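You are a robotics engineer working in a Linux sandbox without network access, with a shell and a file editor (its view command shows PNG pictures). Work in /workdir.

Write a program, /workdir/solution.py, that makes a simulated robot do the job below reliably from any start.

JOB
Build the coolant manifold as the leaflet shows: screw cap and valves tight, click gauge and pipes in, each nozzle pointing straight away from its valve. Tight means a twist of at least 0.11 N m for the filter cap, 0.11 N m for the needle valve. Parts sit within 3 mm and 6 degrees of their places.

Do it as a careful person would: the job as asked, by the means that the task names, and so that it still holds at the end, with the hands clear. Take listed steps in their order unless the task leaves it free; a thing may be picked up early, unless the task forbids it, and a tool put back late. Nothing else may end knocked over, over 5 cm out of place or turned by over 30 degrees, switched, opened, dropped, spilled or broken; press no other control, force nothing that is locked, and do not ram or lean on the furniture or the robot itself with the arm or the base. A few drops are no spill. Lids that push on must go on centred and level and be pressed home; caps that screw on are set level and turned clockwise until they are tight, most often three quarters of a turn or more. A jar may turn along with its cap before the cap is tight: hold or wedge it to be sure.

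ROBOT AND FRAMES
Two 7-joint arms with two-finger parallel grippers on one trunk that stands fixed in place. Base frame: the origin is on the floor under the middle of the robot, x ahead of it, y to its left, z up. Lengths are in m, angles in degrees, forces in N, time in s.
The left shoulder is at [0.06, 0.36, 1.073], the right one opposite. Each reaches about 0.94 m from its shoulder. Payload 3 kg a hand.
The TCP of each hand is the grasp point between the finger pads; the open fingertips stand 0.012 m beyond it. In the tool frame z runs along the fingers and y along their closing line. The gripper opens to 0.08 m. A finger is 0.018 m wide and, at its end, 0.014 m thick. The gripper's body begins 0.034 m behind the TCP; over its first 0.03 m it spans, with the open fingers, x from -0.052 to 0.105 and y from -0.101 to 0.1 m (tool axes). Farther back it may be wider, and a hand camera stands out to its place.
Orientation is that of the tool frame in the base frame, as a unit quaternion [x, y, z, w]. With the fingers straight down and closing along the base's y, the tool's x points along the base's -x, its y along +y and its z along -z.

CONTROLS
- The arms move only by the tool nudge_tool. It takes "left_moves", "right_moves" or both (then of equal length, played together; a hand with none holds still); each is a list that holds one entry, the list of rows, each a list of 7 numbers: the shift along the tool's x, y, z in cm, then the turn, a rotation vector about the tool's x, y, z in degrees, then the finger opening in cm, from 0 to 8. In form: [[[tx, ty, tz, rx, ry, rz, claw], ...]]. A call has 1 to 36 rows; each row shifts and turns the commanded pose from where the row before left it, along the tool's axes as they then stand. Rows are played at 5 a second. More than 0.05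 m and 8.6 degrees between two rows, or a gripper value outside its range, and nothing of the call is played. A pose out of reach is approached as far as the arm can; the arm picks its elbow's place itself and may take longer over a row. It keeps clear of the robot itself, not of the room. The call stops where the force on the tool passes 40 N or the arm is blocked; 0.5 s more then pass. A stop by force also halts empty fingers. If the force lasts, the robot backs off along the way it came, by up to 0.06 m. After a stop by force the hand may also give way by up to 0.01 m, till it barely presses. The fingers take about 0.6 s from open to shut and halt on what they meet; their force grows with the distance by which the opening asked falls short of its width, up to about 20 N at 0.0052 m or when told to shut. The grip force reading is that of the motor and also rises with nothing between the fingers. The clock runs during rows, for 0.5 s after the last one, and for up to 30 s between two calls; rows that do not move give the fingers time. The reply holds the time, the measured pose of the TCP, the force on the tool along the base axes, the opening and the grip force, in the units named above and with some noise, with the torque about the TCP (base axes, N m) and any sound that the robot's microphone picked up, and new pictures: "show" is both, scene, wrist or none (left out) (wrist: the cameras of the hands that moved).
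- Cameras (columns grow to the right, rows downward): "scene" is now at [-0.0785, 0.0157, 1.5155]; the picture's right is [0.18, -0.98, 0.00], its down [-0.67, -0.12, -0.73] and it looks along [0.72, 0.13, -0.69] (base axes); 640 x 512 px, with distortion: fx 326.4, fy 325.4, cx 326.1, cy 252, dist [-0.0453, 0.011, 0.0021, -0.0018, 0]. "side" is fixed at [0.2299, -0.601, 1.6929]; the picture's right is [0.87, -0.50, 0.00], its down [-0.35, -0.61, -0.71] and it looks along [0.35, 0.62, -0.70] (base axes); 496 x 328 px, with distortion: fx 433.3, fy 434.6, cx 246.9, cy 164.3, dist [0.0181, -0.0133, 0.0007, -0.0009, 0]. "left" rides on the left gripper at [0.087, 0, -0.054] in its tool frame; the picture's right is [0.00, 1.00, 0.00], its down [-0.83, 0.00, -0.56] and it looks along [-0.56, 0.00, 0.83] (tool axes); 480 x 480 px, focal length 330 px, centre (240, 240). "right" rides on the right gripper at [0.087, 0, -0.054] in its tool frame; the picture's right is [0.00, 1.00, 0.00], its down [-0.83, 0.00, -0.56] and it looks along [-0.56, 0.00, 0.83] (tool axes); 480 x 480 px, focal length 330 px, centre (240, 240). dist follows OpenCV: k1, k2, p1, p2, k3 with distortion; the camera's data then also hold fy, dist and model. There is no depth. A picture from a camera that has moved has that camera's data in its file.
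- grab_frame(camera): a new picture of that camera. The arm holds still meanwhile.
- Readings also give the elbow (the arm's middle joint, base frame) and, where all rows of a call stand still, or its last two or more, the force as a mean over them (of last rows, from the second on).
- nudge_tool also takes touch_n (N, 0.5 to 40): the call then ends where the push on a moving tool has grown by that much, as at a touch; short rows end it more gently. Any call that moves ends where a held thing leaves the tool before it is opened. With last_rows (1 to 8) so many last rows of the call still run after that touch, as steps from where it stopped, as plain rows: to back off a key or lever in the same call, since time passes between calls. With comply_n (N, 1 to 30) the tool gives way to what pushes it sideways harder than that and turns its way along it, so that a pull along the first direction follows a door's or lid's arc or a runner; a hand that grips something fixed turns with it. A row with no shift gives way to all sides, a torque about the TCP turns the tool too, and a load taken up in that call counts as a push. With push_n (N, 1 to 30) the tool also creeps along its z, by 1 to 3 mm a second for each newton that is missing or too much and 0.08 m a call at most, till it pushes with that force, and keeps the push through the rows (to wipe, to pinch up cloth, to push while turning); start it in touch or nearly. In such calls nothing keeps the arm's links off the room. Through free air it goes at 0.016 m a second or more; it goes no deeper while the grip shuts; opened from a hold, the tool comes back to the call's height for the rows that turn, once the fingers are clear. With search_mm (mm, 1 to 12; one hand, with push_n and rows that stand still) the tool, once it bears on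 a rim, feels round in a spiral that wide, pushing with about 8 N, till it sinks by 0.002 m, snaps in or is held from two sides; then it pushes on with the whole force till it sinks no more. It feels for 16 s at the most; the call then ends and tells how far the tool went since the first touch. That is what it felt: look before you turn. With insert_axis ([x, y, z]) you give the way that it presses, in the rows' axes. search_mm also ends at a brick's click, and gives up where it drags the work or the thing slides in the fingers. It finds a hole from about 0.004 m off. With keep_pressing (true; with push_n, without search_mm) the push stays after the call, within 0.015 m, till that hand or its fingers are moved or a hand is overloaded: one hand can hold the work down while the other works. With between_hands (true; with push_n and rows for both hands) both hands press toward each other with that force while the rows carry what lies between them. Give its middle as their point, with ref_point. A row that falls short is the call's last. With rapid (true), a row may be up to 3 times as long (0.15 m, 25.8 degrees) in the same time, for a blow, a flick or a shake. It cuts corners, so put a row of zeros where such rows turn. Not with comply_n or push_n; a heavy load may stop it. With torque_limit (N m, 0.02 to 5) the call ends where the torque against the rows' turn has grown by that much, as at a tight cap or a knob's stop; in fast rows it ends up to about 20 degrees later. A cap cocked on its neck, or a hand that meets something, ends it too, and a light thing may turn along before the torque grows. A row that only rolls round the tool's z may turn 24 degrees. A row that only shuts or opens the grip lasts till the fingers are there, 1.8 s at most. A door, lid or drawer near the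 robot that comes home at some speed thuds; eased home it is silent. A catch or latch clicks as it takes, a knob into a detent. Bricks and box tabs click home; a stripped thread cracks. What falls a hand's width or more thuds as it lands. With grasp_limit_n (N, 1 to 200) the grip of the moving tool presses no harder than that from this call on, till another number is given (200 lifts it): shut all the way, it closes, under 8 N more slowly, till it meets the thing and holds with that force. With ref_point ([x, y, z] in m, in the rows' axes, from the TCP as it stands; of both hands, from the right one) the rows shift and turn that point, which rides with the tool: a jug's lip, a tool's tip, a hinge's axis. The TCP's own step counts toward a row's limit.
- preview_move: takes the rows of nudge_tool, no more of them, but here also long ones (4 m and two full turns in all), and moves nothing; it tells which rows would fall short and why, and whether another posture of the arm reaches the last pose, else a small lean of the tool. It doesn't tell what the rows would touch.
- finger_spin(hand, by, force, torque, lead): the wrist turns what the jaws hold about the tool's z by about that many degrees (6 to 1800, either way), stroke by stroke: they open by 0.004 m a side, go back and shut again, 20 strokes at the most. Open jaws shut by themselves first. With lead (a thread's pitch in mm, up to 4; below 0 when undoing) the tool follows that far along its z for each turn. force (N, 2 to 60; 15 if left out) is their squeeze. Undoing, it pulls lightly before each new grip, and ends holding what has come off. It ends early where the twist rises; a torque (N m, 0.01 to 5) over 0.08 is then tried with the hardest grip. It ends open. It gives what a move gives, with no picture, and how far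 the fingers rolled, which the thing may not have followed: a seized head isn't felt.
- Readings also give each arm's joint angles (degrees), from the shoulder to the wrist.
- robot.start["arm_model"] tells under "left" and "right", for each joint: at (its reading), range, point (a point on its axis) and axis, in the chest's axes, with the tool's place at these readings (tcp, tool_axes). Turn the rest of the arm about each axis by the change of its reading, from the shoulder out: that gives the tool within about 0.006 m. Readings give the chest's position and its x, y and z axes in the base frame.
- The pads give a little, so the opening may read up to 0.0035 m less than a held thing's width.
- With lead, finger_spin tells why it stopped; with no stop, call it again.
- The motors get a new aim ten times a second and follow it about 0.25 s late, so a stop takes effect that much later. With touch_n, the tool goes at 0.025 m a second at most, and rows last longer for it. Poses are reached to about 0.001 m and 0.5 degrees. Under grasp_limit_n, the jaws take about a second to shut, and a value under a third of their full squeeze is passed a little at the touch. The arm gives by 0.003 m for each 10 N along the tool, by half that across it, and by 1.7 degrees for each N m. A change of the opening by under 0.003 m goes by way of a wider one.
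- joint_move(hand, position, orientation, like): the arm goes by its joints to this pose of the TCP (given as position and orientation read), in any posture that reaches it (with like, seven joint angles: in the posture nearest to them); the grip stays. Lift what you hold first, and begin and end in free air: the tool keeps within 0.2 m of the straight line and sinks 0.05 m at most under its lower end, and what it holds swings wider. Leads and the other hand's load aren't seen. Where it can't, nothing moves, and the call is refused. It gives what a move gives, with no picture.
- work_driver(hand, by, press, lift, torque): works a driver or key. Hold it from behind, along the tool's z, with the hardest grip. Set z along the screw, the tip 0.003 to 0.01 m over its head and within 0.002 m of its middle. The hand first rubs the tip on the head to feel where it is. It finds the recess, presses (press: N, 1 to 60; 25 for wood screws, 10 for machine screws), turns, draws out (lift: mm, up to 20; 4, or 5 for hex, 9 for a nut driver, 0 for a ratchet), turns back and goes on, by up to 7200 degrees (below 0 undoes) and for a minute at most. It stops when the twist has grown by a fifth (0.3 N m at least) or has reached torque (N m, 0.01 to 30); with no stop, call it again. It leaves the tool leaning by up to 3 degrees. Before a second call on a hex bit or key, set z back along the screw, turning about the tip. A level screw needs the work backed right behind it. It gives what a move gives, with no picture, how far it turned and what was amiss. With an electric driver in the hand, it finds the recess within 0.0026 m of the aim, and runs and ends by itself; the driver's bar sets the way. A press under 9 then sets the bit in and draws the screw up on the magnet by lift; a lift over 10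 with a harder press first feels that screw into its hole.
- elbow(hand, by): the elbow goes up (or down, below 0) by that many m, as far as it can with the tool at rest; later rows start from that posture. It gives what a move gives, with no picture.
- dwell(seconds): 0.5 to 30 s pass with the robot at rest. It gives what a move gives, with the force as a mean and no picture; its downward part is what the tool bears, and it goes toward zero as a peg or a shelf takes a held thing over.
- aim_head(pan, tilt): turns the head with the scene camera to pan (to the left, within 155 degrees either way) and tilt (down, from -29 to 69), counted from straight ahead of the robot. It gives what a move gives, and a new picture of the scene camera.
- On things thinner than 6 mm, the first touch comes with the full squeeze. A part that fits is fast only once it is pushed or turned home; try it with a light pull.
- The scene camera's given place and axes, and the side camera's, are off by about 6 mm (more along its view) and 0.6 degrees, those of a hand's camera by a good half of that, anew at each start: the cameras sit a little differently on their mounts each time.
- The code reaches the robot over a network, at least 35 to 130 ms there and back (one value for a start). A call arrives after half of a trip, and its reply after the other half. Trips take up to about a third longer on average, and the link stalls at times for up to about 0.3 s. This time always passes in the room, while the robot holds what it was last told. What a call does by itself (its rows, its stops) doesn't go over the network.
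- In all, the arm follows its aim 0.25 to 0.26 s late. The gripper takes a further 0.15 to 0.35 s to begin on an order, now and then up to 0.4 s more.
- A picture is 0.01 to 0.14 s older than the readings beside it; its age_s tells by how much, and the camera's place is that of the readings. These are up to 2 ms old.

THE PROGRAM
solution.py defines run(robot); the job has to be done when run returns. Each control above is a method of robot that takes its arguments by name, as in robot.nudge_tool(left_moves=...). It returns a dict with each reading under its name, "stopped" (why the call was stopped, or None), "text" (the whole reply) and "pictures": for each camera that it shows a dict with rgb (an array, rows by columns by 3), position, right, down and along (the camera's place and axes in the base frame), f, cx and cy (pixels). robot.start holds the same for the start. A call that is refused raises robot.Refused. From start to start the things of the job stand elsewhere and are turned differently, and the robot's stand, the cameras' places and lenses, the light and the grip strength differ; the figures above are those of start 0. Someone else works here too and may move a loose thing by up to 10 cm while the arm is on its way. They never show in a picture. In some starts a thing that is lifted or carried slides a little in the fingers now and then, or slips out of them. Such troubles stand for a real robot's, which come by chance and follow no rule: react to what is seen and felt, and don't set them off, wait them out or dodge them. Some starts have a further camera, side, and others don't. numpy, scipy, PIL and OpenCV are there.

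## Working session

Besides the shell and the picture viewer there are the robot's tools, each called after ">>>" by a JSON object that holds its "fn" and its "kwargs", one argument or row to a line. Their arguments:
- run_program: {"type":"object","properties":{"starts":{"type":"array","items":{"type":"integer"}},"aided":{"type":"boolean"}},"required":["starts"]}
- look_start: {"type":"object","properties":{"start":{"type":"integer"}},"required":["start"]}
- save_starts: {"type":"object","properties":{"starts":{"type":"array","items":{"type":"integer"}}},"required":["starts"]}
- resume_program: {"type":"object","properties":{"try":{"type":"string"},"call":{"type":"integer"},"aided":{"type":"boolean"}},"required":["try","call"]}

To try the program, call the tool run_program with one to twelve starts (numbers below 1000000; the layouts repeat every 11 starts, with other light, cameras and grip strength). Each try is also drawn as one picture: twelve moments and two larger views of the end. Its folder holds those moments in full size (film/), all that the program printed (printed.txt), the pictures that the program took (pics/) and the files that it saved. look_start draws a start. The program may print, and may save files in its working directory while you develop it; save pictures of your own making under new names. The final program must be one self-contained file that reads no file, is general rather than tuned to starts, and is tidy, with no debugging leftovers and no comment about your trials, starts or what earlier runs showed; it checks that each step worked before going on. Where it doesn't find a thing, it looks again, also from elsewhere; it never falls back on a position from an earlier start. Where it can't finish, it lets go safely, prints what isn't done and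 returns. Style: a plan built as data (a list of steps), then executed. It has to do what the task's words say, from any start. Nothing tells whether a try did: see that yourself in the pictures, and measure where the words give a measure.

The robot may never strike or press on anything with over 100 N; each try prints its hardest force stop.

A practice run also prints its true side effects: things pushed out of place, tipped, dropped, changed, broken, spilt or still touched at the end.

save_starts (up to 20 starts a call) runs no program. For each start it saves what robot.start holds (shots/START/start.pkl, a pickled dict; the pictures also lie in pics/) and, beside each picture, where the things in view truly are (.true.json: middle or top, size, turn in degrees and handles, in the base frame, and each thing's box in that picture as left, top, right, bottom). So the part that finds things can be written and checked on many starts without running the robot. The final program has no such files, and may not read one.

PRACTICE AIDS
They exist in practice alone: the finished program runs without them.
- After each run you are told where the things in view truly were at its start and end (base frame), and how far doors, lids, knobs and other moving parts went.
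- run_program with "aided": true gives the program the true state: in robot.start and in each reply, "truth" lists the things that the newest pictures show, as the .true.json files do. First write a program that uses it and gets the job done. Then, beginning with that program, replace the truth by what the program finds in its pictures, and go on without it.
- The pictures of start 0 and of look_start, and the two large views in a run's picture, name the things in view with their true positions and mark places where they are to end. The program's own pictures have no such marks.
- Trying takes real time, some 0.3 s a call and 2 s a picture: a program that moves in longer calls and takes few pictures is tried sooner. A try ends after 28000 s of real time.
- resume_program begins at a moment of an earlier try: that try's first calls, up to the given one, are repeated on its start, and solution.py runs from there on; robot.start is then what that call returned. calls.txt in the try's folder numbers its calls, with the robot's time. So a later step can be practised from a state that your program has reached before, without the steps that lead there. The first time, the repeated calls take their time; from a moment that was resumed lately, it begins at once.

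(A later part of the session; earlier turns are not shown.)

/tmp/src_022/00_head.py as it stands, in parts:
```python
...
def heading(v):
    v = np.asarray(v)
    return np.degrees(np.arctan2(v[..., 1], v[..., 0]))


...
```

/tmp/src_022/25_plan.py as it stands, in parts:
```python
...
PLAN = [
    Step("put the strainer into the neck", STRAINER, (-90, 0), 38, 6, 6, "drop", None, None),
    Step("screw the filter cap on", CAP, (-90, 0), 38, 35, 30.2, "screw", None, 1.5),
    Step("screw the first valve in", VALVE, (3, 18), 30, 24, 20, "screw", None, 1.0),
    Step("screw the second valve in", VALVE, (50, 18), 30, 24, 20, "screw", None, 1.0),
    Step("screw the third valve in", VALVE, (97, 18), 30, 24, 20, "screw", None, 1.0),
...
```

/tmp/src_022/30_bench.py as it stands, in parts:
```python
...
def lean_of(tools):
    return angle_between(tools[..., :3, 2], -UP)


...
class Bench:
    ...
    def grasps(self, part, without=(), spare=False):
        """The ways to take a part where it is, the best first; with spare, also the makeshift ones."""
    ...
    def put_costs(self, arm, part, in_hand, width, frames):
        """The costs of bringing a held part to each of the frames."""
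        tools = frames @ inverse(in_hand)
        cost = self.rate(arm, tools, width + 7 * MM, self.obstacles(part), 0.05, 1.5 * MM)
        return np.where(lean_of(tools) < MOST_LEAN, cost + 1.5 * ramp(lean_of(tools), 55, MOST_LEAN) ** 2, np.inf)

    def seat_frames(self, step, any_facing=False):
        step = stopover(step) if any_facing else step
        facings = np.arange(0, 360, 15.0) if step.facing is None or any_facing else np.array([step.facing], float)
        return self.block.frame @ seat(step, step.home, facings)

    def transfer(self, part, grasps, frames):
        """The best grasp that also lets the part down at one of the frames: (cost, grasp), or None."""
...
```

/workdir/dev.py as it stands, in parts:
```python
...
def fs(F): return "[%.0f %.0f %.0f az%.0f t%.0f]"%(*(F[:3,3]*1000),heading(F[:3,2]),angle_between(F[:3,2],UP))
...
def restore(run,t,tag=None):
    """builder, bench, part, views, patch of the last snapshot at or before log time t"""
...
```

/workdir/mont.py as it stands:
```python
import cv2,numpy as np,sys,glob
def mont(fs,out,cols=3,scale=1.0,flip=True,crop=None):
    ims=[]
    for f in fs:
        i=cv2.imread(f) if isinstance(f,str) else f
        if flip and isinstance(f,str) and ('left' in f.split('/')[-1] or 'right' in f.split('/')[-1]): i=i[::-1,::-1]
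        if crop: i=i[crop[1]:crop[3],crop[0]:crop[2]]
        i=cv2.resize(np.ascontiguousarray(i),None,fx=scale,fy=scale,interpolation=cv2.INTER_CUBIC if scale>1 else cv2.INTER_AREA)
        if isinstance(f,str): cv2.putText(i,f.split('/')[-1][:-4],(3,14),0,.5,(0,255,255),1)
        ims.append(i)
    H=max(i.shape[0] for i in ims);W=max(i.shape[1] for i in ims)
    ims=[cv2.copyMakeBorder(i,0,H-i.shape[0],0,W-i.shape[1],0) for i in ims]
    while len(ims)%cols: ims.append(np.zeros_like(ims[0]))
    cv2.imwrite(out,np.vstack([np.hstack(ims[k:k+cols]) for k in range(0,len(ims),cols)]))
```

```bash
cd /workdir; cat ev.py; cat hook.py; cat dev.py | head -120
```

```text
import sys,re
run,a=sys.argv[1],sys.argv[2]; n=int(sys.argv[3]) if len(sys.argv)>3 else 40; stop=sys.argv[4] if len(sys.argv)>4 else None
out=[];on=False;hops=0
for l in open(f'runs/{run}/log.txt'):
    on=on or re.search(a,l)
    if not on: continue
    t,s=l.strip().split(' ',1); s=s.strip()
    s=re.sub(r' nozzle pipe|needle |pressure |gauze |filter |the ','',s); s=re.sub(r'(\d\d)\.\d+',r'\1',s); s=re.sub(r'(t\d)\.\d+',r'\1',s); s=re.sub(r'(y-?\d)\.\d+',r'\1',s); s=re.sub(r'(\d\.\d\d)\d+',r'\1',s)
    w=s.split()[0]
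    if w=='hop': hops+=1; continue
    if w in('short','middle','tall','strainer','cap','gauge','valve'):
        if not s.endswith('None') and float(s.split()[1])>.42: continue
        if float(s.split()[1])<.42 and ' t0]' in s and s.endswith('None') and w in('short','middle','tall'): continue
        s=s[:s.index(']')+1]+('' if s.endswith('None') else ' lost')
    elif w=='SETBACK':
        if 'practice' in s: continue
        s='!'+re.sub(r'stopped in row \d+ \(\w+ hand\): ','',s[8:])[:60]
    elif w=='in': s+=' h%d'%hops; hops=0
    elif w=='grasp': s=' '.join(s.split()[:4])+(' S' if 'True' in s else ' w'+s.split()[-1])
    elif w=='carry': s=s[:s.index(']')+1]
    elif w=='check': s=' '.join(s.split()[:2])
    elif w=='DROPPED': s='DROP '+s.split(' ',1)[1]
    elif w not in('drag','pull','set','Done:','FAILED:','REFUSED','twisted'): continue
    out.append((t+':' if w in('grasp','DROPPED','drag','SETBACK') else '')+s)
    if len(out)>=n or (stop and re.search(stop,l)): break
print(' | '.join(out))


# ---- DEV ONLY: drop practice
import random as _random
class Dropper(Builder):
    def __init__(self, robot):
        super().__init__(robot); self.rng = _random.Random(int(abs(robot.start["left_force"][0]) * 1e3 + np.asarray(robot.start["pictures"]["scene"]["rgb"]).sum()))
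        self.to_drop = [self.rng.choice([SHORT, SHORT, MIDDLE]), self.rng.choice([VALVE, VALVE, GAUGE, CAP, STRAINER])]; self.pushed = self.rng.random() < 0.4
    def take(self, part, step):
        if not part.upright and not self.pushed:
            self.pushed = True; plan = self.bench.plan_shove(part); log("PUSHTEST", part.frame)
            if plan:
                self.shove(part, *plan); self.find_part(part); log("PUSHED", part.frame); return None
        return super().take(part, step)
    def travel(self, arm, goal, without=()):
        held = self.held
        if held and held.thing.kind in self.to_drop:
            self.to_drop.remove(held.thing.kind)
            way = self.bench.low_route(arm, arm.tool, goal, self.bench.obstacles(held.thing), held)
            if way:
                rows = arm.rows(way, 0.02); k = self.rng.randint(3, max(3, min(14, len(rows) - 2)))
                rows = rows[:k + 2]
                for r in rows[max(0, k - 2):]: r[6] = float(min(8, arm.width * 100 + 0.5))
                arm.opening = min(OPEN, arm.width + 0.005)
                arm.play(rows + arm.still(4))
                log("DROPPED", held.thing.kind.name, k, len(way), arm.tool @ held.frame)
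                raise Setback("practice drop")
        super().travel(arm, goal, without)
def run(robot):
    import builtins; globals()["print"] = lambda *a: builtins.print(*a) if "setback" not in a[0] else None
    builder = Dropper(robot)
    if builder.persist(builder.survey):
        for step in PLAN:
            ok = builder.persist(lambda: builder.advance(step))
            log(("Done: " if ok else "FAILED: ") + step.title)
            if not ok:
                print("FAILED", step.title)
                builder.withdraw()
    builder.withdraw()
"""offline helpers"""
import sys,glob,json,time; sys.path.insert(0,'/workdir')
from geo import load
import sol
from sol import *
from mont import mont
class FArm:
    def __init__(s,side): s.side=side; s.mount=CAMERA_MOUNT.copy(); s.width=OPEN
def mk(f,arm=None,gap=None):
    p=load(f)
    if arm: arm.tool=View(p).given@inverse(CAMERA_MOUNT); arm.tool=arm.tool@pose(getattr(arm,'off',np.zeros(3)))
    v=View(p,arm); v.rgb=p['rgb']; v.name=f.split('/')[-1][:-4]
    if gap is not None: v.gap=gap
    return v
def truth(layout):
    things={}
    for f in glob.glob(f'/workdir/shots/{layout%11}/pics/*.true.json'):
        for t in json.load(open(f))['things']: things[(t['name'],tuple(t['centre']))]=t
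    return list(things.values())
def draw(view,items,scale=2,crop=True,reach=1):
    im=cv2.resize(np.ascontiguousarray(view.rgb[:,:,::-1]),None,fx=scale,fy=scale,interpolation=cv2.INTER_CUBIC); A=[]
    im=np.clip((im/255.)**.75*255,0,255).astype(np.uint8)
    for shape,frame in items:
        P,px,n,c=match_edges(shape,frame,view,reach*MM); q=view.project(carry(frame,P)); A.append(q)
        for a,b,w in zip(q,px,c):
            ok=w*np.exp(-(np.linalg.norm(a-b)/1.2)**2)>.5
            cv2.circle(im,tuple(np.int32((a+.5)*scale*4-2)),4,(0,255,0) if ok else (255,0,255),-1,cv2.LINE_AA,2)
    A=np.vstack(A)
    if crop and len(A):
        lo=np.maximum(A.min(0)-12,0)*scale; hi=(A.max(0)+12)*scale; im=im[int(lo[1]):int(hi[1]),int(lo[0]):int(hi[0])]
    return np.ascontiguousarray(im[::-1,::-1])
import pickle
class FakeRobot:
    def __init__(s,layout): s.start=pickle.load(open(f'/workdir/shots/{layout}/start.pkl','rb'))
def fake_bench(layout):
    rb=FakeRobot(layout); arms=[Arm(rb,k) for k in('left','right')]
    T,leaf=find_table(mk(f'/workdir/runs/008_start{layout+11}/pics/011_scene.png'))
    b=Bench(arms,T,leaf); TR=truth(layout); feet=[]
    for x in TR:
        c=np.array(x['centre']); F=pose([*c[:2],.74],turn(UP,x['yaw']))
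        if 'block' in x['name']: b.block.frame=F@pose([.0155,0,0])
        elif x['name']=='valve holder': b.holders.append(Thing(VALVE_HOLDER,F))
        elif 'holder' not in x['name']:
            p=[p for p in b.parts if p.kind.name==x['name'] and p.frame is None][0]
            if p.kind.bent: p.frame=F@pose([0,0,.006],turn(UP,-90))@pose([-.0235,0,0]); feet.append(p.frame[:3,3])
            elif x['tilt']>20:
                r=[r for r,k in p.kind.rests if abs(angle_between(r[:3,2],UP)-x['tilt'])<6][0]; az={3:-15,10:60}[layout] if c[1]>.4 else 200
                p.frame=pose([*c[:2],0],turn(UP,az+90))@shifted(r,-carry(r,p.kind.box.mean(0))*[1,1,0])
            else: p.frame=F
    feet=np.array(feet); d=feet[feet[:,1].argmax()]-feet[feet[:,1].argmin()]
    b.holders.append(Thing(PIPE_HOLDER,pose([*feet.mean(0)[:2],.74],turn(UP,heading(d)))))
    if len(b.holders)<2: b.holders.append(Thing(VALVE_HOLDER,pose([.765,-.245,.74],turn(UP,45))))
    return b
def plot(b,extra=[]):
    im=np.zeros((300,420,3),np.uint8); I=inverse(b.table)
    def dot(P,c):
        for x,y,_ in carry(I,P): cv2.circle(im,(int(210-y*333),int(130-x*333)),0,c,-1)
    dot(b.obstacles(),(200,200,200)); dot(carry(b.table,np.array([(x,y,0) for x in(-.35,.35) for y in np.arange(-.6,.6,.01)])),(0,100,0))
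    for P,c in extra: dot(P,c)
    return im
def dumps(run):
    out=[]
    with open(f'{run}/dump.pkl','rb') as f:
        while True:
            try: out.append(pickle.load(f))
            except EOFError: break
    views=[]
    for f in sorted(glob.glob(f'{run}/pics/*_left.png')+glob.glob(f'{run}/pics/*_right.png')):
        j=json.load(open(f[:-4]+'.json')); views.append((f,np.array(j['position'])))
    for d in out:
        c=d.get("given",d["tool"]@CAMERA_MOUNT)[:3,3]
        f=min(views,key=lambda v:np.linalg.norm(v[1]-c))[0] if 'n' not in d else views[d['n']+2][0]
        a=FArm(d['side']); a.mount=d['mount']; a.width=d['gap']; j=load(f); a.off=(inverse(View(j).given@inverse(CAMERA_MOUNT))@d['tool'])[:3,3]; d['file']=f; d['arm']=a
    return out
def dview(d): return mk(d['file'],d['arm'])
KINDS={k.name:k for k in (VALVE,GAUGE,STRAINER,CAP,SHORT,MIDDLE,TALL)}
_M={}
def mounts(run):
    if run not in _M:
        _M[run]={}
        with open(f'/workdir/runs/{run}/dump.pkl','rb') as f:
            while True:
                try: d=pickle.load(f); _M[run][d['side']]=d['mount']
                except EOFError: break
    return _M[run]
def vw(run,*ns,gap=None):
    out=[]
    for n in ns:
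        f=[f for f in glob.glob(f'/workdir/runs/{run}/pics/{n:03d}_*.png')][0]; side=f[:-4].split('_')[-1]
        a=FArm(side); a.mount=mounts(run).get(side,CAMERA_MOUNT); out.append(mk(f,a,gap))
    return out
def nums(run,a,b): return sorted(int(f.split('/')[-1].split('_')[0]) for f in glob.glob(f'/workdir/runs/{run}/pics/*_[lr]*.png') if a<=int(f.split('/')[-1].split('_')[0])<=b)
def fs(F): return "[%.0f %.0f %.0f az%.0f t%.0f]"%(*(F[:3,3]*1000),heading(F[:3,2]),angle_between(F[:3,2],UP))
def rebuild(layout,block,done,holder=None):
    """bench with the first `done` steps mounted; block=(x,y,yaw) in mm"""
    b=fake_bench(layout); b.unknown=.045; B=Builder.__new__(Builder); B.bench=b; B.tries=0
    b.block.frame=pose([block[0]*MM,block[1]*MM,.74],turn(UP,block[2]))
    for q in b.parts[6:]: q.sunk=.02
    for q,st in list(zip(b.parts,PLAN))[:done]: q.step=st; B.seat_part(q,st.home)
    return B,b
def lying(kind,x,y,z,yaw,t,side):
    r=[r for r,_ in kind.rests][side]; return pose([x*MM,y*MM,0],turn(UP,yaw))@r
def snaps(run):
    out=[]
    with open(f'/workdir/runs/{run}/snap.pkl','rb') as f:
        while True:
            try: out.append(pickle.load(f))
            except EOFError: return out
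def restore(run,t,tag=None):
    """builder, bench, part, views, patch of the last snapshot at or before log time t"""
    d=[d for d in snaps(run) if d['t']<=t and tag in (None,d['tag'])][-1]; L=int(run.split('start')[1])%11
    rb=FakeRobot(L); B=Builder.__new__(Builder); B.arms=[Arm(rb,k) for k in('left','right')]; B.tries=d['tries']; B.busy=None
    for a,(_,tool,j,m,missed,ok) in zip(B.arms,d['arms']): a.tool,a.joints,a.mount,a.missed=tool,j,m,missed
    b=B.bench=Bench([a for a,x in zip(B.arms,d['arms']) if x[5]],d['table'],d['leaflet']-.01*UP); b.unknown=.045; b.block.frame=d['block']
    b.holders=[Thing({'pipe holder':PIPE_HOLDER,'valve holder':VALVE_HOLDER}[h[0]],h[1]) for h in d['holders']]
    for p,(n,F,sunk,st,fast) in zip(b.parts,d['parts']):
        p.frame,p.sunk,p.fast=F,sunk,fast
        if st: st=Step(*st)._replace(part=p.kind); p.step=next((s for s in PLAN if s==st),st)
    p=b.parts[d['part']]; h=d['held']; B.held=h and Held(B.arms[h[0]=='right'],p,*h[1:]); V=[]
    fs_=glob.glob(f'/workdir/runs/{run}/pics/*_[lr]*.json'); pos=np.array([json.load(open(f))['position'] for f in fs_]) if d['views'] else 0
```

```bash
cd /workdir; sed -n 250,405p src/30_bench.py
```

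```text
        for (out, leaving), (back, coming) in itertools.product(outs, backs):
            way = np.concatenate([first, leaving, leg(out, back), coming])
            index = np.arange(len(way))
            ramps = way[:, 2, 3] - 0.015 * np.maximum(0, abs(index - index[:, None]) - 1)
            way[:, 2, 3] = np.max([ramps.max(1), start[2, 3] - 0.015 * index, goal[2, 3] - 0.015 * index[::-1]], 0)
            parts = way @ held.frame
            risk = lowest(parts, box) + 0.03 + 0.2 * ramp(self.table_margin(parts[:, :3, 3]), 0.07, 0.0)
            ways.append((risk.sum() + 10 * risk.max(), way))
        for _, way in sorted(ways, key=lambda entry: entry[0])[:12]:
            if np.isfinite(arm.model.strain(way, 2.0)).all() and hand_gap(way, held.width, points, arm).min() > 5 * MM:
                return [*way, goal]
        return None

    def way_out(self, arm, rise):
        """The way on which opened fingers leave a thing: straight up, or first back where they might catch under it."""
        backs = arm.tool @ pose(-np.array([25, 35, 45, 0] if lean_of(arm.tool) > 56 else [0, 25, 35, 45])[:, None] * MM * UP)
        ways = [np.concatenate([arm.between(arm.tool, back, 4 * MM), shifted(back, np.linspace(0, rise, 12)[:, None] * UP)])
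                for back in backs]
        points = self.obstacles()
        gaps = [hand_gap(way, arm.width, points).min() * np.isfinite(arm.model.strain(way[::6], 2.0)).all() for way in ways]
        back = backs[np.argmax(np.minimum(gaps, 0.8 * min(5 * MM, hand_gap(arm.tool[None], arm.width, points)[0])))]
        if np.abs(back - arm.tool).max() > 1e-6: log("way out", np.linalg.norm((back - arm.tool)[:3, 3]))
        return [back] * (not np.allclose(back, arm.tool)) + [shifted(back, rise * UP)]

    def rate(self, arm, tools, opening, points, rise, gap_needed=2.5 * MM):
        """The cost of poses that the hand comes down to from above; infinite where it can't."""
        cost = np.where(lowest(tools, hand_boxes(opening)) > 1 * MM, arm.model.strain(tools) + arm.doubt(tools), np.inf)
        for height in (0, rise / 3, rise * 2 / 3, rise):
            live = np.flatnonzero(np.isfinite(cost))
            gap = hand_gap(shifted(tools[live], height * UP), opening, points, arm)
            cost[live] += np.where(gap > gap_needed, (0.6 if height else 2.0) * ramp(gap, 10 * MM, 0) ** 2, np.inf)
        live = np.flatnonzero(np.isfinite(cost))
        cost[live] += 0.3 * arm.model.strain(shifted(tools[live], rise * UP))
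        return cost

    def viewpoints(self, arm, target, distance, count, held, off_plumb=32.0, facing=None, unlike=None):
        """Poses from which the hand's camera sees a target, as different as is comfortable."""
        bearing = float(arm.model.bearing(target))
        yaw, lean, span = combinations(bearing + np.arange(-180, 180, 15), (-25, -12, 0, 12, 25, 40), (1, 1.3, 1.7))
        camera = pose(axes=hand_axes(yaw, lean, bearing)) @ CAMERA_MOUNT
        aim = unit(camera[:, :3, 2] - 0.08 * camera[:, :3, 1])
        tools = pose(target - aim * distance * span[:, None] - camera[:, :3, 3], hand_axes(yaw, lean, bearing))
        cost = arm.model.strain(tools) + ((angle_between(aim, -UP) - off_plumb) / 20) ** 2 + (lean / 40) ** 2 + 4 * (span - 1)
        cost += 0 if facing is None else (wrap(yaw - facing) / 40) ** 2
        cost += 0.2 * (wrap(yaw - split_axes(arm.tool)[1]) / 180) ** 2
        live = np.flatnonzero(np.isfinite(cost))
        points = self.obstacles(held.thing) if held else self.obstacles()
        cost[live[clearance(arm, tools[live], OPEN, points, held, self.unknown) < 0.025]] = np.inf
        chosen = []
        for _ in range(count):
            if unlike is not None:
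                cost += 6 * ramp(angle_between(aim, unlike), 48, 0) ** 2
            if np.isfinite(cost.min()):
                chosen.append((cost.min(), tools[cost.argmin()]))
                unlike = aim[cost.argmin()]
                cost[cost.argmin()] = np.inf
        return chosen

    def above_floor(self, tools, opening, grip):
        """Tool poses raised until the fingers clear what a part lies on."""
        floor = self.floor(grip, 10 * MM)
        floor = floor + 1.2 * MM if 0 < floor < grip[2] - TABLE_Z else 0.0
        return shifted(tools, UP * np.maximum(0, floor + 1.3 * MM - lowest(tools, hand_boxes(opening)))[:, None])

    def holds(self, part, points, spare, twists):
        """Sets of tool axes for a part, each with its cost, point, width, and the part's frame as the pads shut.

        A pipe can be taken askew, as the pads turn it in its hole or on what it lies on.
        """
        kind, frame = part.kind, part.frame
        if not part.upright:
            near = KDTree(points)
            for (rank, (point, axis, width)), twist in itertools.product(enumerate(kind.holds[:None if spare else 1]), twists):
                turned = np.array([pivoted(frame, carry(frame, point), turn(UP, angle)) for angle in np.linspace(0, twist, 5)])
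                rubs = (near.query(carry(turned, kind.points))[0] < 3 * MM).sum(1)
                axes = axes_across(turned[-1, :3, 2 if axis is None else axis], axis is None)
                extra = min(rank, 1) + (axis is None) + abs(twist) / 25 + 4 * ramp(rubs.max() - rubs[0], 2, 12)
                yield axes, extra + (axes[:, 2, 1] / 0.3) ** 2, point, width, turned[-1], twist
        elif kind.bent:
            spout = np.array([[0, kind.box[0, 1], kind.box[1, 2] - 12 * MM], kind.box[1] + 0.06 * UP])
            for twist in (0, -12, 12, -24, 24, -36, 36, -50, 50):
                turned = frame @ pose(axes=turn(UP, np.linspace(0, twist, 6)))
                if not twist or box_gap(turned, spout, points).min() > 5 * MM:
                    axes = hand_axes(*combinations(heading(turned[-1, :3, 0]) + np.array([0, 180]), np.arange(-50, 51, 5)))
                    extra = abs(twist) / 40 + 0.5 * (axes[:, :, 0] @ turned[-1, :3, 0] > 0)
                    yield axes, extra, kind.grip, kind.width, turned[-1], twist
        else:
            leans = (0, -10, 10, -20, 20, -30, 30, -40, 40, -48, 48)
            yield hand_axes(*combinations(heading(frame[:3, 0]) + np.arange(0, 360, 15), leans)), 0.0, kind.grip, kind.width, frame, 0

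    def grasps(self, part, without=(), spare=False):
        """The ways to take a part where it is, the best first; with spare, also the makeshift ones."""
        kind, frame = part.kind, part.frame
        points, own = self.obstacles(part, *without), carry(frame, kind.points)
        loose_pipe, found = kind.bent and not part.upright, []
        rounds = [(0,)] + [(-18, 18, -35, 35, -50, 50)] * (spare and loose_pipe)
        for twists, (play, tight) in itertools.product(rounds, ((7 * MM, 0.0), (4 * MM, 1.0), (2 * MM, 2.5))):
            for axes, extra, point, width, taken, twist in self.holds(part, points, spare, twists):
                grip = carry(taken, point)
                opening = width + 2 * MM + 2 * play + 26 * MM * math.tan(math.radians(abs(twist)))
                tools = self.above_floor(pose(grip - 4 * MM * axes[:, :, 2], axes), opening, grip)
                tilt = angle_between(-axes[:, :, 2], frame[:3, 2])
                base = tight + extra + (np.minimum(tilt, 90) / 40) ** 2 + (lean_of(tools) / 60) ** 2 + 0.5 * (tilt > 5)
                fine = (hand_gap(tools, opening, own) > 1.5 * MM) & (abs(carry(inverse(tools), grip)).max(1, initial=0) < 10.5 * MM)
                if loose_pipe:
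                    fine &= hand_gap(tools, width + 4 * MM, carry(taken, kind.points)) > 0.5 * MM
                    base += 4 * ramp(lean_of(tools), 40, 65)
                tools, base = tools[fine], base[fine]
                for arm in self.arms:
                    for cost, tool in zip(base + self.rate(arm, tools, opening, points, 0.045, min(2.5 * MM, play / 2)), tools):
                        if np.isfinite(cost):
                            in_hand = between_pads(inverse(tool) @ taken, kind) if part.upright else inverse(tool) @ taken
                            found.append(Grasp(cost, arm, tool, in_hand, width, opening, part.upright))
            if found and min(grasp.cost for grasp in found) < (2.5 if part.upright else 5.0) + tight + 3 * any(twists):
                break
        return sorted(found, key=lambda grasp: grasp.cost)

    def put_costs(self, arm, part, in_hand, width, frames):
        """The costs of bringing a held part to each of the frames."""
        tools = frames @ inverse(in_hand)
        cost = self.rate(arm, tools, width + 7 * MM, self.obstacles(part), 0.05, 1.5 * MM)
        return np.where(lean_of(tools) < MOST_LEAN, cost + 1.5 * ramp(lean_of(tools), 55, MOST_LEAN) ** 2, np.inf)

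    def seat_frames(self, step, any_facing=False):
        step = stopover(step) if any_facing else step
        facings = np.arange(0, 360, 15.0) if step.facing is None or any_facing else np.array([step.facing], float)
        return self.block.frame @ seat(step, step.home, facings)

    def transfer(self, part, grasps, frames):
        """The best grasp that also lets the part down at one of the frames: (cost, grasp), or None."""
        groups = {}
        for grasp in grasps:
            tools = frames @ inverse(grasp.frame)
            if np.any((lean_of(tools) < MOST_LEAN) & (lowest(tools, hand_boxes(grasp.width)) > 1 * MM)):
                group = groups.setdefault((grasp.arm, grasp.width), {})
                if len(group) * len(frames) < 400:
                    group.setdefault(tuple(grasp.frame[:3, 2 * (len(frames) > 1):].ravel().round(2)), grasp)
        plans = []
        for (arm, width), group in groups.items():
            own = list(group.values())
            in_hands = np.repeat([grasp.frame for grasp in own], len(frames), 0)
            cost = self.put_costs(arm, part, in_hands, width, np.tile(frames, (len(own), 1, 1)))
            plans += [(grasp.cost + best, grasp) for grasp, best in zip(own, cost.reshape(len(own), -1).min(1)) if np.isfinite(best)]
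        return min(plans, key=lambda plan: plan[0], default=None)

    def bare_places(self, part, step, arms, bringer=None):
        """A few places on the table with room round them, from which the arms get to the step's hole; the best first."""
        points = self.obstacles(part)
        spots = Patch(self.table, np.array(TABLE_SIZE) / 2 - 0.08, 0.03).places.reshape(-1, 3)
        room = box_gap(pose(spots), PLUMB, points) - part.kind.box[1, 2] / 2
        tall = box_gap(pose(spots), PLUMB, points[points[:, 2] > TABLE_Z + 0.05])
        hole = carry(self.block.frame, seat(step, 0)[:3, 3])
        cost = np.min([reach_cost(arm, spots) + np.minimum(reach_cost(arm, hole), 5) for arm in arms], 0)
        cost += reach_cost(bringer, spots) if bringer else 0.0
        cost += np.where(room > 0.025, 2 * ramp(room, 0.08, 0.02) + 2 * ramp(tall, 0.2, 0.1), np.inf)
        cost += 4 * np.linalg.norm(spots - part.middle, axis=1) + 2 * ramp(self.table_margin(spots), 0.16, 0.06)
```

```bash
cd /workdir; python ev.py 022_start94 "Done: screw the third" 40; echo; grep -n "spin\|off \|check" runs/022_start98/log.txt | sed -n 14,40p | cut -c1-220
```

```text
Done: screw third valve in | 1149:grasp 0.67 left 10 S | in 20 h1 | check 0.58 | 1225:!there was no way to take gauge | 1285:!there was no way to take gauge | 1338:!there was no way to take gauge | 1388:!there was no way to take gauge | 1439:!there was no way to take gauge | 1497:!there was no way to take gauge | 1590:!there was no way to take gauge | 1657:!there was no way to take gauge | 1752:!there was no way to take gauge | 1874:!there was no way to take gauge | FAILED: click gauge in | 1914:grasp 3.34 right 44 S | 1936:DROP short 8 18 [787 23 793 y5 t0] | short 0.53 [790 -8.5 742 y-42 t57] | 2076:grasp 14 left 45 w0.00 | in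 29 h15 | 2327:!short doesn't go into its hole | set down [589 658 753 y-64 t90] | short 0.58 [593 661 749 y-66 t93] | 2466:grasp 3.7 left 31 w0.00 | in 17 h1 | check 0.74 | 2545:grasp 0.04 left 4.77 S | in 9.4 snap h2 | check 0.69 | Done: click short pipe in | 2628:grasp 2.57 right 39 S | in 9.33 snap h2 | check 0.71 | Done: click middle pipe in | 2720:grasp 4.22 left 39 S | in 9.17 snap h1 | check 0.70 | Done: click tall pipe in

260:1031 spin the twist at the wrist rose to the torque asked for 249 4 [0.5861, 0.0313, 0.7924] 0.0326 
266:1039 check 0.75 [586.3 31.0 760.7 y91.0 t0.0] [586.3 31.1 760.0 y91.0 t0.0]
267:1039 off 0.000662 6.11e-16
294:1109 check 0.604 [584.8 78.3 765.3 y106.2 t0.0] [584.7 78.2 764.0 y106.2 t0.0]
295:1109 off -0.000692 15
302:1184 spin None 1.21e+03 7 [0.5829, 0.0783, 0.7941] 0.0329 
303:1229 spin the twist at the wrist rose to the torque asked for 235 4 [0.5814, 0.0786, 0.7938] 0.0329 
309:1240 check 0.534 [581.5 78.3 762.7 y92.1 t0.0] [581.4 78.3 766.0 y92.1 t0.0]
310:1240 off -0.00328 1.51e-16
315:1265 spin the twist at the wrist rose to the torque asked for 2 2 [0.5819, 0.079, 0.7938] 0.0326 
321:1279 check 0.742 [581.4 78.4 761.3 y92.1 t0.0] [581.4 78.5 766.0 y92.1 t0.0]
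322:1279 off -0.00466 3.61e-16
329:1311 spin the twist at the wrist rose to the torque asked for 2 2 [0.5804, 0.0772, 0.7932] 0.0328 
335:1325 check 0.711 [581.0 78.4 761.3 y92.2 t0.0] [581.1 78.5 766.0 y92.2 t0.0]
336:1325 off -0.00468 1.08e-15
343:1360 spin the twist at the wrist rose to the torque asked for 2 2 [0.5807, 0.0779, 0.7926] 0.0325 
349:1376 check 0.728 [580.8 78.9 761.2 y92.3 t0.0] [580.8 78.9 766.0 y92.3 t0.0]
350:1376 off -0.00481 1.63e-15
357:1409 spin the twist at the wrist rose to the torque asked for 2 2 [0.5809, 0.0787, 0.7925] 0.0328 
363:1422 check 0.724 [580.4 78.9 761.4 y92.4 t0.0] [580.3 79.0 766.0 y92.4 t0.0]
364:1422 off -0.00462 1.8e-15
369:1450 spin the twist at the wrist rose to the torque asked for 2 2 [0.5808, 0.0785, 0.793] 0.0325 
375:1466 check 0.735 [580.7 78.8 761.3 y92.3 t0.0] [580.6 78.9 766.0 y92.3 t0.0]
376:1466 off -0.00468 1.3e-15
383:1495 spin the twist at the wrist rose to the torque asked for 2 2 [0.581, 0.0783, 0.7927] 0.0325 
389:1512 check 0.725 [581.2 78.8 761.0 y92.2 t0.0] [581.3 79.0 766.0 y92.2 t0.0]
390:1512 off -0.00496 1.14e-15
```

```bash
cd /workdir; sed -n 120,140p dev.py; awk '$1>=1140 && $1<=1400' runs/022_start94/log.txt | cut -c1-200 | head -60
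```

```text
    fs_=glob.glob(f'/workdir/runs/{run}/pics/*_[lr]*.json'); pos=np.array([json.load(open(f))['position'] for f in fs_]) if d['views'] else 0
    for side,given,tool,gap in d['views']:
        e=np.linalg.norm(pos-given[:3,3],axis=1); a=FArm(side); a.mount=B.arms[side=='right'].mount
        f=sorted((fs_[i] for i in np.flatnonzero(e<e.min()+1e-6)),key=lambda f:int(f.split('/')[-1].split('_')[0]))[0]; v=mk(f[:-5]+'.png',a,gap); v.tool=tool; V.append(v)
    return B,b,p,V,d['patch'] and Patch(d['patch'][0],np.array(d['patch'][1][:2])*1.25*MM)
1141 go joints -26 46 6 83 -6 40 -72 | -21 46 0 83 0 40 -76
1143 pressure gauge 0.653 [799.7 636.0 740.0 y0.0 t0.0] [799.4 635.7 740.0 y0.0 t0.0]
1143 go left [799.1 635.6 831.4 y30.0 t170.0] [831] 1
1146 go joints -34 58 21 70 -26 46 -158 | -20 56 0 70 -2 44 -169
1146 elbow [-34.0, 58.0, 21.0, 70.0, -26.0, 46.0, -158.0] 940
1147 ELBOW [-28.0, 57.0, 12.0, 70.0, -16.0, 45.0, -162.0] None 942
1149 pressure gauge 0.699 [799.7 636.1 740.0 y130.0 t0.0] [799.7 636.0 740.0 y130.0 t0.0]
1149 grasp 0.67 left 10 True 0.0392
1152 feel None [0.3, 0.9, 0.8]
1157 closed 0.797 0.0389 40.8 [0.2, 0.1, -0.1] 0.0119
1160 go left [711.1 52.8 842.3 y79.6 t170.4] [808, 808, 808, 808, 808, 826, 842, 872] 45
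1177 go joints 25 48 3 80 -14 56 -65 | 28 48 -2 80 -10 55 -67
1179 held 0.815 0.797 [0.0, 0.0, -0.0] 1.21e-06
1179 block 0.706 [710.4 92.6 740.0 y90.8 t0.0] [710.7 92.7 740.0 y90.7 t0.0]
1183 feel None [-0.2, 0.8, -0.8]
1186 feel None [0.0, 0.7, -0.9]
1186 hop (0, 0) 23.9 [0.3, 0.3] [0.0, 0.0]
1188 feel None [-0.6, 0.4, -0.5]
1188 in 20.7 
1191 go left [681.2 80.0 908.1 y109.1 t168.0] [908] 1
1192 go joints 21 29 4 107 -3 32 -44 | 24 29 0 107 0 32 -46
1194 block 0.764 [710.2 92.8 740.0 y90.7 t0.0] [710.4 92.6 740.0 y90.8 t0.0]
1194 check 0.589 [711.0 52.7 758.6 y-179.3 t0.0] [710.7 52.8 759.0 y-179.3 t0.0]
1194 off -0.00239 90
1225 SETBACK there was no way to take the pressure gauge
1252 go left [698.5 102.6 992.2 y141.2 t168.0] [992] 1
1254 go joints 23 37 -2 75 0 80 -17 | 22 37 0 75 0 80 -16
1256 block 0.815 [710.0 92.6 740.0 y90.7 t0.0] [710.2 92.8 740.0 y90.7 t0.0]
1285 SETBACK there was no way to take the pressure gauge
1305 go left [698.3 102.5 992.2 y141.2 t168.0] [992] 1
1306 go joints 23 37 -1 74 0 81 -17 | 22 37 0 74 0 81 -16
1308 block 0.815 [709.8 92.4 740.0 y90.7 t0.0] [710.0 92.6 740.0 y90.7 t0.0]
1338 SETBACK there was no way to take the pressure gauge
1357 go left [698.2 102.2 992.2 y141.1 t168.0] [992] 1
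1358 go joints 24 38 -3 73 2 81 -17 | 22 38 0 73 0 81 -16
1360 block 0.814 [709.9 92.7 740.0 y90.7 t0.0] [709.8 92.4 740.0 y90.7 t0.0]
1388 SETBACK there was no way to take the pressure gauge
```

```bash
cd /workdir; cat src/10_arm.py; cat src/05_debug.py
```

```text
# ---------------------------------------------------------------- the arms

CAMERA_MOUNT = pose([0.087, 0, -0.054], np.array([[0, -0.8264, -0.5631], [1, 0, 0], [0, -0.5631, 0.8264]]))
OPEN = 80 * MM


class Kinematics:
    """Tells which poses an arm reaches with its elbow up, and how easily."""

    def __init__(self, start, side):
        model = start["arm_model"][side]
        chest = pose(start["chest position"], np.array(start["chest axes"]).T)
        self.rest = np.array(model["at"], float)
        self.limits = np.array(model["range"], float)
        self.points = carry(chest, model["point"])
        self.axes = unit(model["axis"]) @ chest[:3, :3].T
        u, _, v = np.linalg.svd(np.array(model["tool_axes"]).T)
        self.tool = chest @ pose(model["tcp"], u @ v)
        self.shoulder = self.points[0]
        self.roll_sign = np.sign(self.axes[6, 2])

    def bearing(self, place):
        return heading(place - self.shoulder)

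    def forward(self, joints):
        frame = pose(np.zeros((len(joints), 3)))
        points, axes = [], []
        for point, axis, change in zip(self.points, self.axes, (joints - self.rest).T):
            points.append(carry(frame, point))
            axes.append(frame[:, :3, :3] @ axis)
            spin = turn(axis, change)
            frame = frame @ pose(point - spin @ point, spin)
        return frame @ self.tool, np.stack(points, 1), np.stack(axes, 1)

    def roll(self, yaw, place):
        """The yaw with the whole turns that the wrist's range asks for."""
        middle = self.bearing(place) + self.roll_sign * self.limits[6].mean()
        return middle + wrap(yaw - middle)

    def solve(self, goals):
        """Joint angles for each goal, and whether they reach it."""
        place = goals[:, :3, 3]
        bearing = self.bearing(place)
        level = swing(goals[:, :3, 2], -UP) @ goals[:, :3, :3]
        joints = np.tile([0.0, 30.0, 0.0, 100.0, 0.0, 50.0, 0.0], (len(goals), 1))
        joints[:, 0] = bearing * np.sign(self.axes[0, 2])
        joints[:, 6] = self.roll_sign * (self.roll(heading(-level[:, :, 0]), place) - bearing)
        ease = np.array([1.0, 1.0, 0.3, 1.0, 1.0, 1.0, 1.0])
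        for _ in range(25):
            joints = np.clip(joints, self.limits[:, 0] + 3, self.limits[:, 1] - 3)
            tool, points, axes = self.forward(joints)
            twist = Rotation.from_matrix(goals[:, :3, :3] @ np.swapaxes(tool[:, :3, :3], 1, 2)).as_rotvec()
            miss = np.concatenate([place - tool[:, :3, 3], 0.3 * twist], 1)
            jac = np.concatenate([np.cross(axes, tool[:, None, :3, 3] - points), 0.3 * axes], 2)
            weighted = jac * ease[:, None]
            step = weighted @ np.linalg.solve(np.swapaxes(jac, 1, 2) @ weighted + 2e-4 * np.eye(6), miss[..., None])
            step = np.degrees(step[..., 0])
            joints = joints + step / np.maximum(1, np.abs(step).max(1, keepdims=True) / 20)
        return joints, np.linalg.norm(miss, axis=1) < 1 * MM, points

    def strain(self, goals, room_needed=6.0):
        """0 for an easy pose, about 1 near a limit or with the elbow over the shoulder, infinite out of reach."""
        goals = np.asarray(goals).reshape(-1, 4, 4)
        strain = np.full(len(goals), np.inf)
        off_wrist = goals[:, :3, 3] - 0.207 * goals[:, :3, 2] - self.shoulder
        near = np.flatnonzero(np.linalg.norm(off_wrist, axis=1) < 0.81)
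        if len(near):
            joints, reached, points = self.solve(goals[near])
            room = np.minimum(joints - self.limits[:, 0], self.limits[:, 1] - joints)
            stretch = np.linalg.norm(points[:, 4] - self.shoulder, axis=1)
            cost = (ramp(room, 30, 0) ** 2).sum(1) + ramp(stretch, 0.66, 0.71) ** 2 + 3 * ramp(stretch, 0.695, 0.711) ** 2
            cost += (joints[:, 2] / 90) ** 2 + (joints[:, 4] / 90) ** 2 + 1.5 * ramp(joints[:, 1], 14, 2) ** 2
            strain[near] = np.where(reached & (stretch < 0.711) & (room.min(1) > room_needed), cost, np.inf)
        return strain


class Arm:
    """Moves one hand and keeps track of its readings."""

    def __init__(self, robot, side):
        self.robot, self.side = robot, side
        self.model = Kinematics(robot.start, side)
        self.mount = CAMERA_MOUNT.copy()
        self.opening = OPEN
        self.heard = ""
        self.missed = []
        self.note(robot.start)

    def note(self, reply):
        side = self.side
        self.reply = reply
        self.tool = pose(reply[side + "_position"], Rotation.from_quat(reply[side + "_orientation"]).as_matrix())
        self.width, self.joints = reply[side + "_width"], np.array(reply[side + "_joint angles"])
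        self.force = np.array(reply.get(side + "_mean force", reply[side + "_force"]))
        self.heard += " " + str(reply.get("heard", ""))
        return reply

    def shape(self):
        """The arm's links, thick enough to cover them in a picture."""
        joints = self.model.forward(self.joints[None])[1][0]
        points = np.array([joints[0] - 0.33 * UP, *joints[[0, 2, 3, 4, 6]], self.tool[:3, 3]]) / MM
        return Shape([rod(start, end, 190, "white") for start, end in zip(points, points[1:])])

    def play(self, rows, **options):
        """Plays rows; returns why they were stopped, or None."""
        for first in range(0, len(rows), 36):
            reply = self.note(self.robot.nudge_tool(**{self.side + "_moves": [rows[first:first + 36]]}, **options))
            if reply["stopped"]:
                return reply["stopped"]
            if self.side + " hand out of reach" in reply["text"]:
                log("REACH", self.joints.round(), self.model.solve(self.tool[None])[0][0].round(), reply["text"].split("out of reach")[1][:200])
                self.missed.append(self.tool)
                return "out of reach"
        return None

    def still(self, count):
        return [[0.0] * 6 + [float(self.opening * 100)] for _ in range(count)]

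    def between(self, start, goal, step, twist=8.0):
        """Poses on the straight way to the goal, rolling the way round that the wrist allows."""
        (lean0, yaw0), (lean1, yaw1) = split_axes(start), split_axes(goal)
        roll = self.model.roll(yaw1, goal[:3, 3]) - self.model.roll(yaw0, start[:3, 3])
        if abs(wrap(roll)) < 12:
            roll = wrap(roll)
        span = math.hypot(np.degrees(np.linalg.norm(lean1 - lean0)), roll)
        count = max(1, math.ceil(np.linalg.norm(goal[:3, 3] - start[:3, 3]) / step), math.ceil(span * 1.15 / twist))
        share = np.arange(1, count + 1)[:, None] / count
        axes = Rotation.from_rotvec(lean0 + share * (lean1 - lean0)).as_matrix() @ hand_axes(yaw0 + share[:, 0] * roll)
        return pose(start[:3, 3] + share * (goal[:3, 3] - start[:3, 3]), axes)

    def rows(self, way, step, twist=8.0):
        rows, last = [], self.tool
        for goal in way:
            for point in self.between(last, goal, step, twist):
                change = inverse(last) @ point
                spin = np.degrees(Rotation.from_matrix(change[:3, :3]).as_rotvec())
                rows.append([float(v) for v in (*change[:3, 3] * 100, *spin, self.opening * 100)])
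                last = point
        return rows

    def move(self, *way, step=0.035, twist=8.0, **options):
        """Goes through the poses in turn and comes to rest."""
        stopped = self.play(self.rows(way, step, twist) + self.still(2), **options)
        if stopped:
            raise Setback("the %s arm stopped: %s" % (self.side, stopped))

    def settle(self, goal, within=0.6 * MM, tries=6):
        """Corrects the pose until it reads right."""
        for _ in range(tries):
            miss = goal[:3, 3] - self.tool[:3, 3]
            twist = np.degrees(Rotation.from_matrix(goal[:3, :3].T @ self.tool[:3, :3]).magnitude())
            if np.linalg.norm(miss * [1, 1, 0.6]) < within and twist < 0.8:
                return
            self.move(goal, step=0.01)

    def aloft(self, goal, distance):
        """An upright pose high above the table, on the way out to a goal."""
        place = self.model.shoulder + distance * toward(self.model.bearing(goal[:3, 3]))
        return pose(place * [1, 1, 0] + 1.03 * UP, hand_axes(split_axes(goal)[1]))

    def twist(self, goal):
        """How far the elbow has swung out of its usual place, where that takes reach from a goal."""
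        return abs(self.joints[2]) if self.model.solve(goal[None])[0][0, 1] > 12 else 0.0

    def raise_elbow(self):
        self.note(self.robot.elbow(hand=self.side, by=0.15))
        log("ELBOW", self.joints.round(), self.reply["stopped"], self.reply["t"])

    def swing_to(self, goal):
        """Goes through free air by the joints, into the usual posture; where that is refused, in a straight line."""
        try:
            self.note(self.robot.joint_move(hand=self.side, position=goal[:3, 3].tolist(),
                                            orientation=Rotation.from_matrix(goal[:3, :3]).as_quat().tolist(),
                                            like=self.model.solve(goal[None])[0][0].tolist()))
        except self.robot.Refused as why:
            log("REFUSED", why)
            self.move(goal)
        log("   go swing", self.joints.round(), self.reply["stopped"], self.reply["t"])

    def doubt(self, tools):
        """A cost for poses like those at which the arm has fallen short."""
        def cost(off):
            distance = np.linalg.norm(off[:, :3, 3] * [1, 1, 0.4], axis=1)
            return 1.5 * (distance < 0.01) + 4.0 * (distance < 0.025) * (np.abs(off[:, :3, :3]).max((1, 2)) < 0.3)
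        return sum(cost(tools - miss) for miss in self.missed)

    def grip(self, opening):
        self.opening = min(opening, OPEN)
        self.play(self.still(2))
        return self.width

    def look(self):
        return View(self.robot.grab_frame(camera=self.side)["pictures"][self.side], self)


import pickle as _pickle, time as _time
_T0 = _time.time()
def log(*items):
    out = []
    for i in items:
        if isinstance(i, np.ndarray) and i.shape == (4, 4):
            out.append("[%.1f %.1f %.1f y%.1f t%.1f]" % (*(i[:3, 3] * 1000), heading(i[:3, 0]), angle_between(i[:3, 2], UP)))
        elif isinstance(i, (float, np.floating)): out.append("%.3g" % i)
        elif isinstance(i, np.ndarray): out.append(str(i.round(4).tolist()))
        else: out.append(" ".join(str(i).split()))
    with open("log.txt", "a") as f: f.write("%4d %s\n" % (_time.time() - _T0, " ".join(out)))
def dump(tag, arm, part, frame, view):
    with open("dump.pkl", "ab") as f:
        _pickle.dump(dict(tag=tag, side=arm.side, kind=part.kind.name, frame=frame, tool=view.tool, given=view.given, mount=arm.mount, gap=view.gap, sunk=part.sunk), f)


def snap(tag, B, part, views=(), patch=None):
    b = B.bench; h = B.held
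    th = lambda t: (t.kind.name, t.frame, t.sunk, t.step and tuple(t.step._replace(part=None)), t.fast)
    with open("snap.pkl", "ab") as f:
        _pickle.dump(dict(tag=tag, t=int(_time.time() - _T0), part=b.parts.index(part), table=b.table, leaflet=b.leaflet[b.leaflet[:, 2] < 0.751], block=b.block.frame, holders=[th(t) for t in b.holders],
                          parts=[th(t) for t in b.parts], arms=[(a.side, a.tool, a.joints, a.mount, a.missed, a in b.arms) for a in B.arms], tries=B.tries,
                          held=h and (h.arm.side, h.frame, h.width, h.sure), views=[(v.arm.side, v.given, v.tool, v.gap) for v in views],
                          patch=patch and (patch.frame, patch.places.shape)), f)
```

```bash
cd /workdir; cat > t7.py <<'E'
from dev import *
B,b,p,V,patch=restore('022_start94',1200,'take')
print(p.kind.name,fs(p.frame),heading(p.frame[:3,0]),p.step.home, heading(b.block.frame[:3,0]))
st=PLAN[5]
G=b.grasps(p); print(len(G))
for g in G[:60]: print(round(g.cost,2),g.arm.side,round(float(lean_of(g.tool))),round(heading(g.tool[:3,0])), b.put_costs(g.arm,p,g.frame,g.width,b.seat_frames(st)))
print(b.transfer(p,G,b.seat_frames(st)))
for q in b.parts: print(q.kind.name,fs(q.frame),q.step and q.step.title)
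E
OMP_NUM_THREADS=1 python t7.py
```

```text
pressure gauge [711 53 759 az0 t0] -179.27935637436872 21 90.72064362563131
136
0.0 left 0 121 [inf]
0.0 left 0 106 [inf]
0.0 left 0 76 [inf]
0.0 left 0 91 [inf]
0.07 left 0 61 [inf]
0.07 left 0 -119 [inf]
0.21 left 0 -104 [inf]
0.32 right 0 -74 [inf]
0.32 right 0 -104 [inf]
0.32 right 0 -59 [inf]
0.32 right 0 -89 [inf]
0.33 right 0 121 [inf]
0.34 left 0 136 [inf]
0.39 right 0 -119 [inf]
0.6 left 10 106 [inf]
0.6 left 10 121 [inf]
0.6 right 10 -104 [inf]
0.6 left 10 91 [inf]
0.61 left 10 106 [inf]
0.61 left 10 76 [inf]
0.61 left 10 121 [inf]
0.61 left 10 91 [inf]
0.61 left 10 76 [inf]
0.62 left 10 -104 [inf]
0.64 right 10 -89 [inf]
0.65 left 10 -119 [inf]
0.65 left 10 61 [inf]
0.66 right 0 -44 [inf]
0.66 right 0 136 [inf]
0.74 right 10 -74 [inf]
0.76 right 10 -119 [inf]
0.77 right 0 106 [inf]
0.78 left 10 61 [inf]
0.84 left 10 -119 [inf]
0.88 right 10 106 [inf]
0.92 left 0 -44 [inf]
0.92 right 20 -104 [inf]
0.92 left 20 76 [inf]
0.92 left 20 121 [inf]
0.93 right 20 -89 [inf]
0.94 right 10 121 [inf]
0.94 right 10 -59 [inf]
0.95 left 20 76 [inf]
0.95 left 20 -104 [inf]
0.95 left 20 106 [inf]
0.95 left 20 91 [inf]
0.96 left 20 91 [inf]
0.97 left 20 -119 [inf]
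0.97 left 20 61 [inf]
0.99 right 20 -74 [inf]
0.99 right 20 106 [inf]
0.99 right 10 -59 [inf]
0.99 left 10 136 [inf]
1.0 left 20 -89 [inf]
1.04 left 10 -89 [inf]
1.11 left 10 136 [inf]
1.13 right 10 121 [inf]
1.22 left 10 -104 [inf]
1.23 right 20 -119 [inf]
1.23 left 20 106 [inf]
None
gauze strainer [711 3 747 az0 t0] put the strainer into the neck
filter cap [712 3 771 az0 t0] screw the filter cap on
needle valve [692 96 761 az0 t0] screw the first valve in
needle valve [691 190 761 az0 t0] screw the third valve in
needle valve [691 143 761 az0 t0] screw the second valve in
pressure gauge [711 53 759 az0 t0] click the gauge in
short nozzle pipe [874 -24 746 az56 t0] None
middle nozzle pipe [887 -77 746 az16 t0] None
tall nozzle pipe [862 30 746 az-2 t0] None
```

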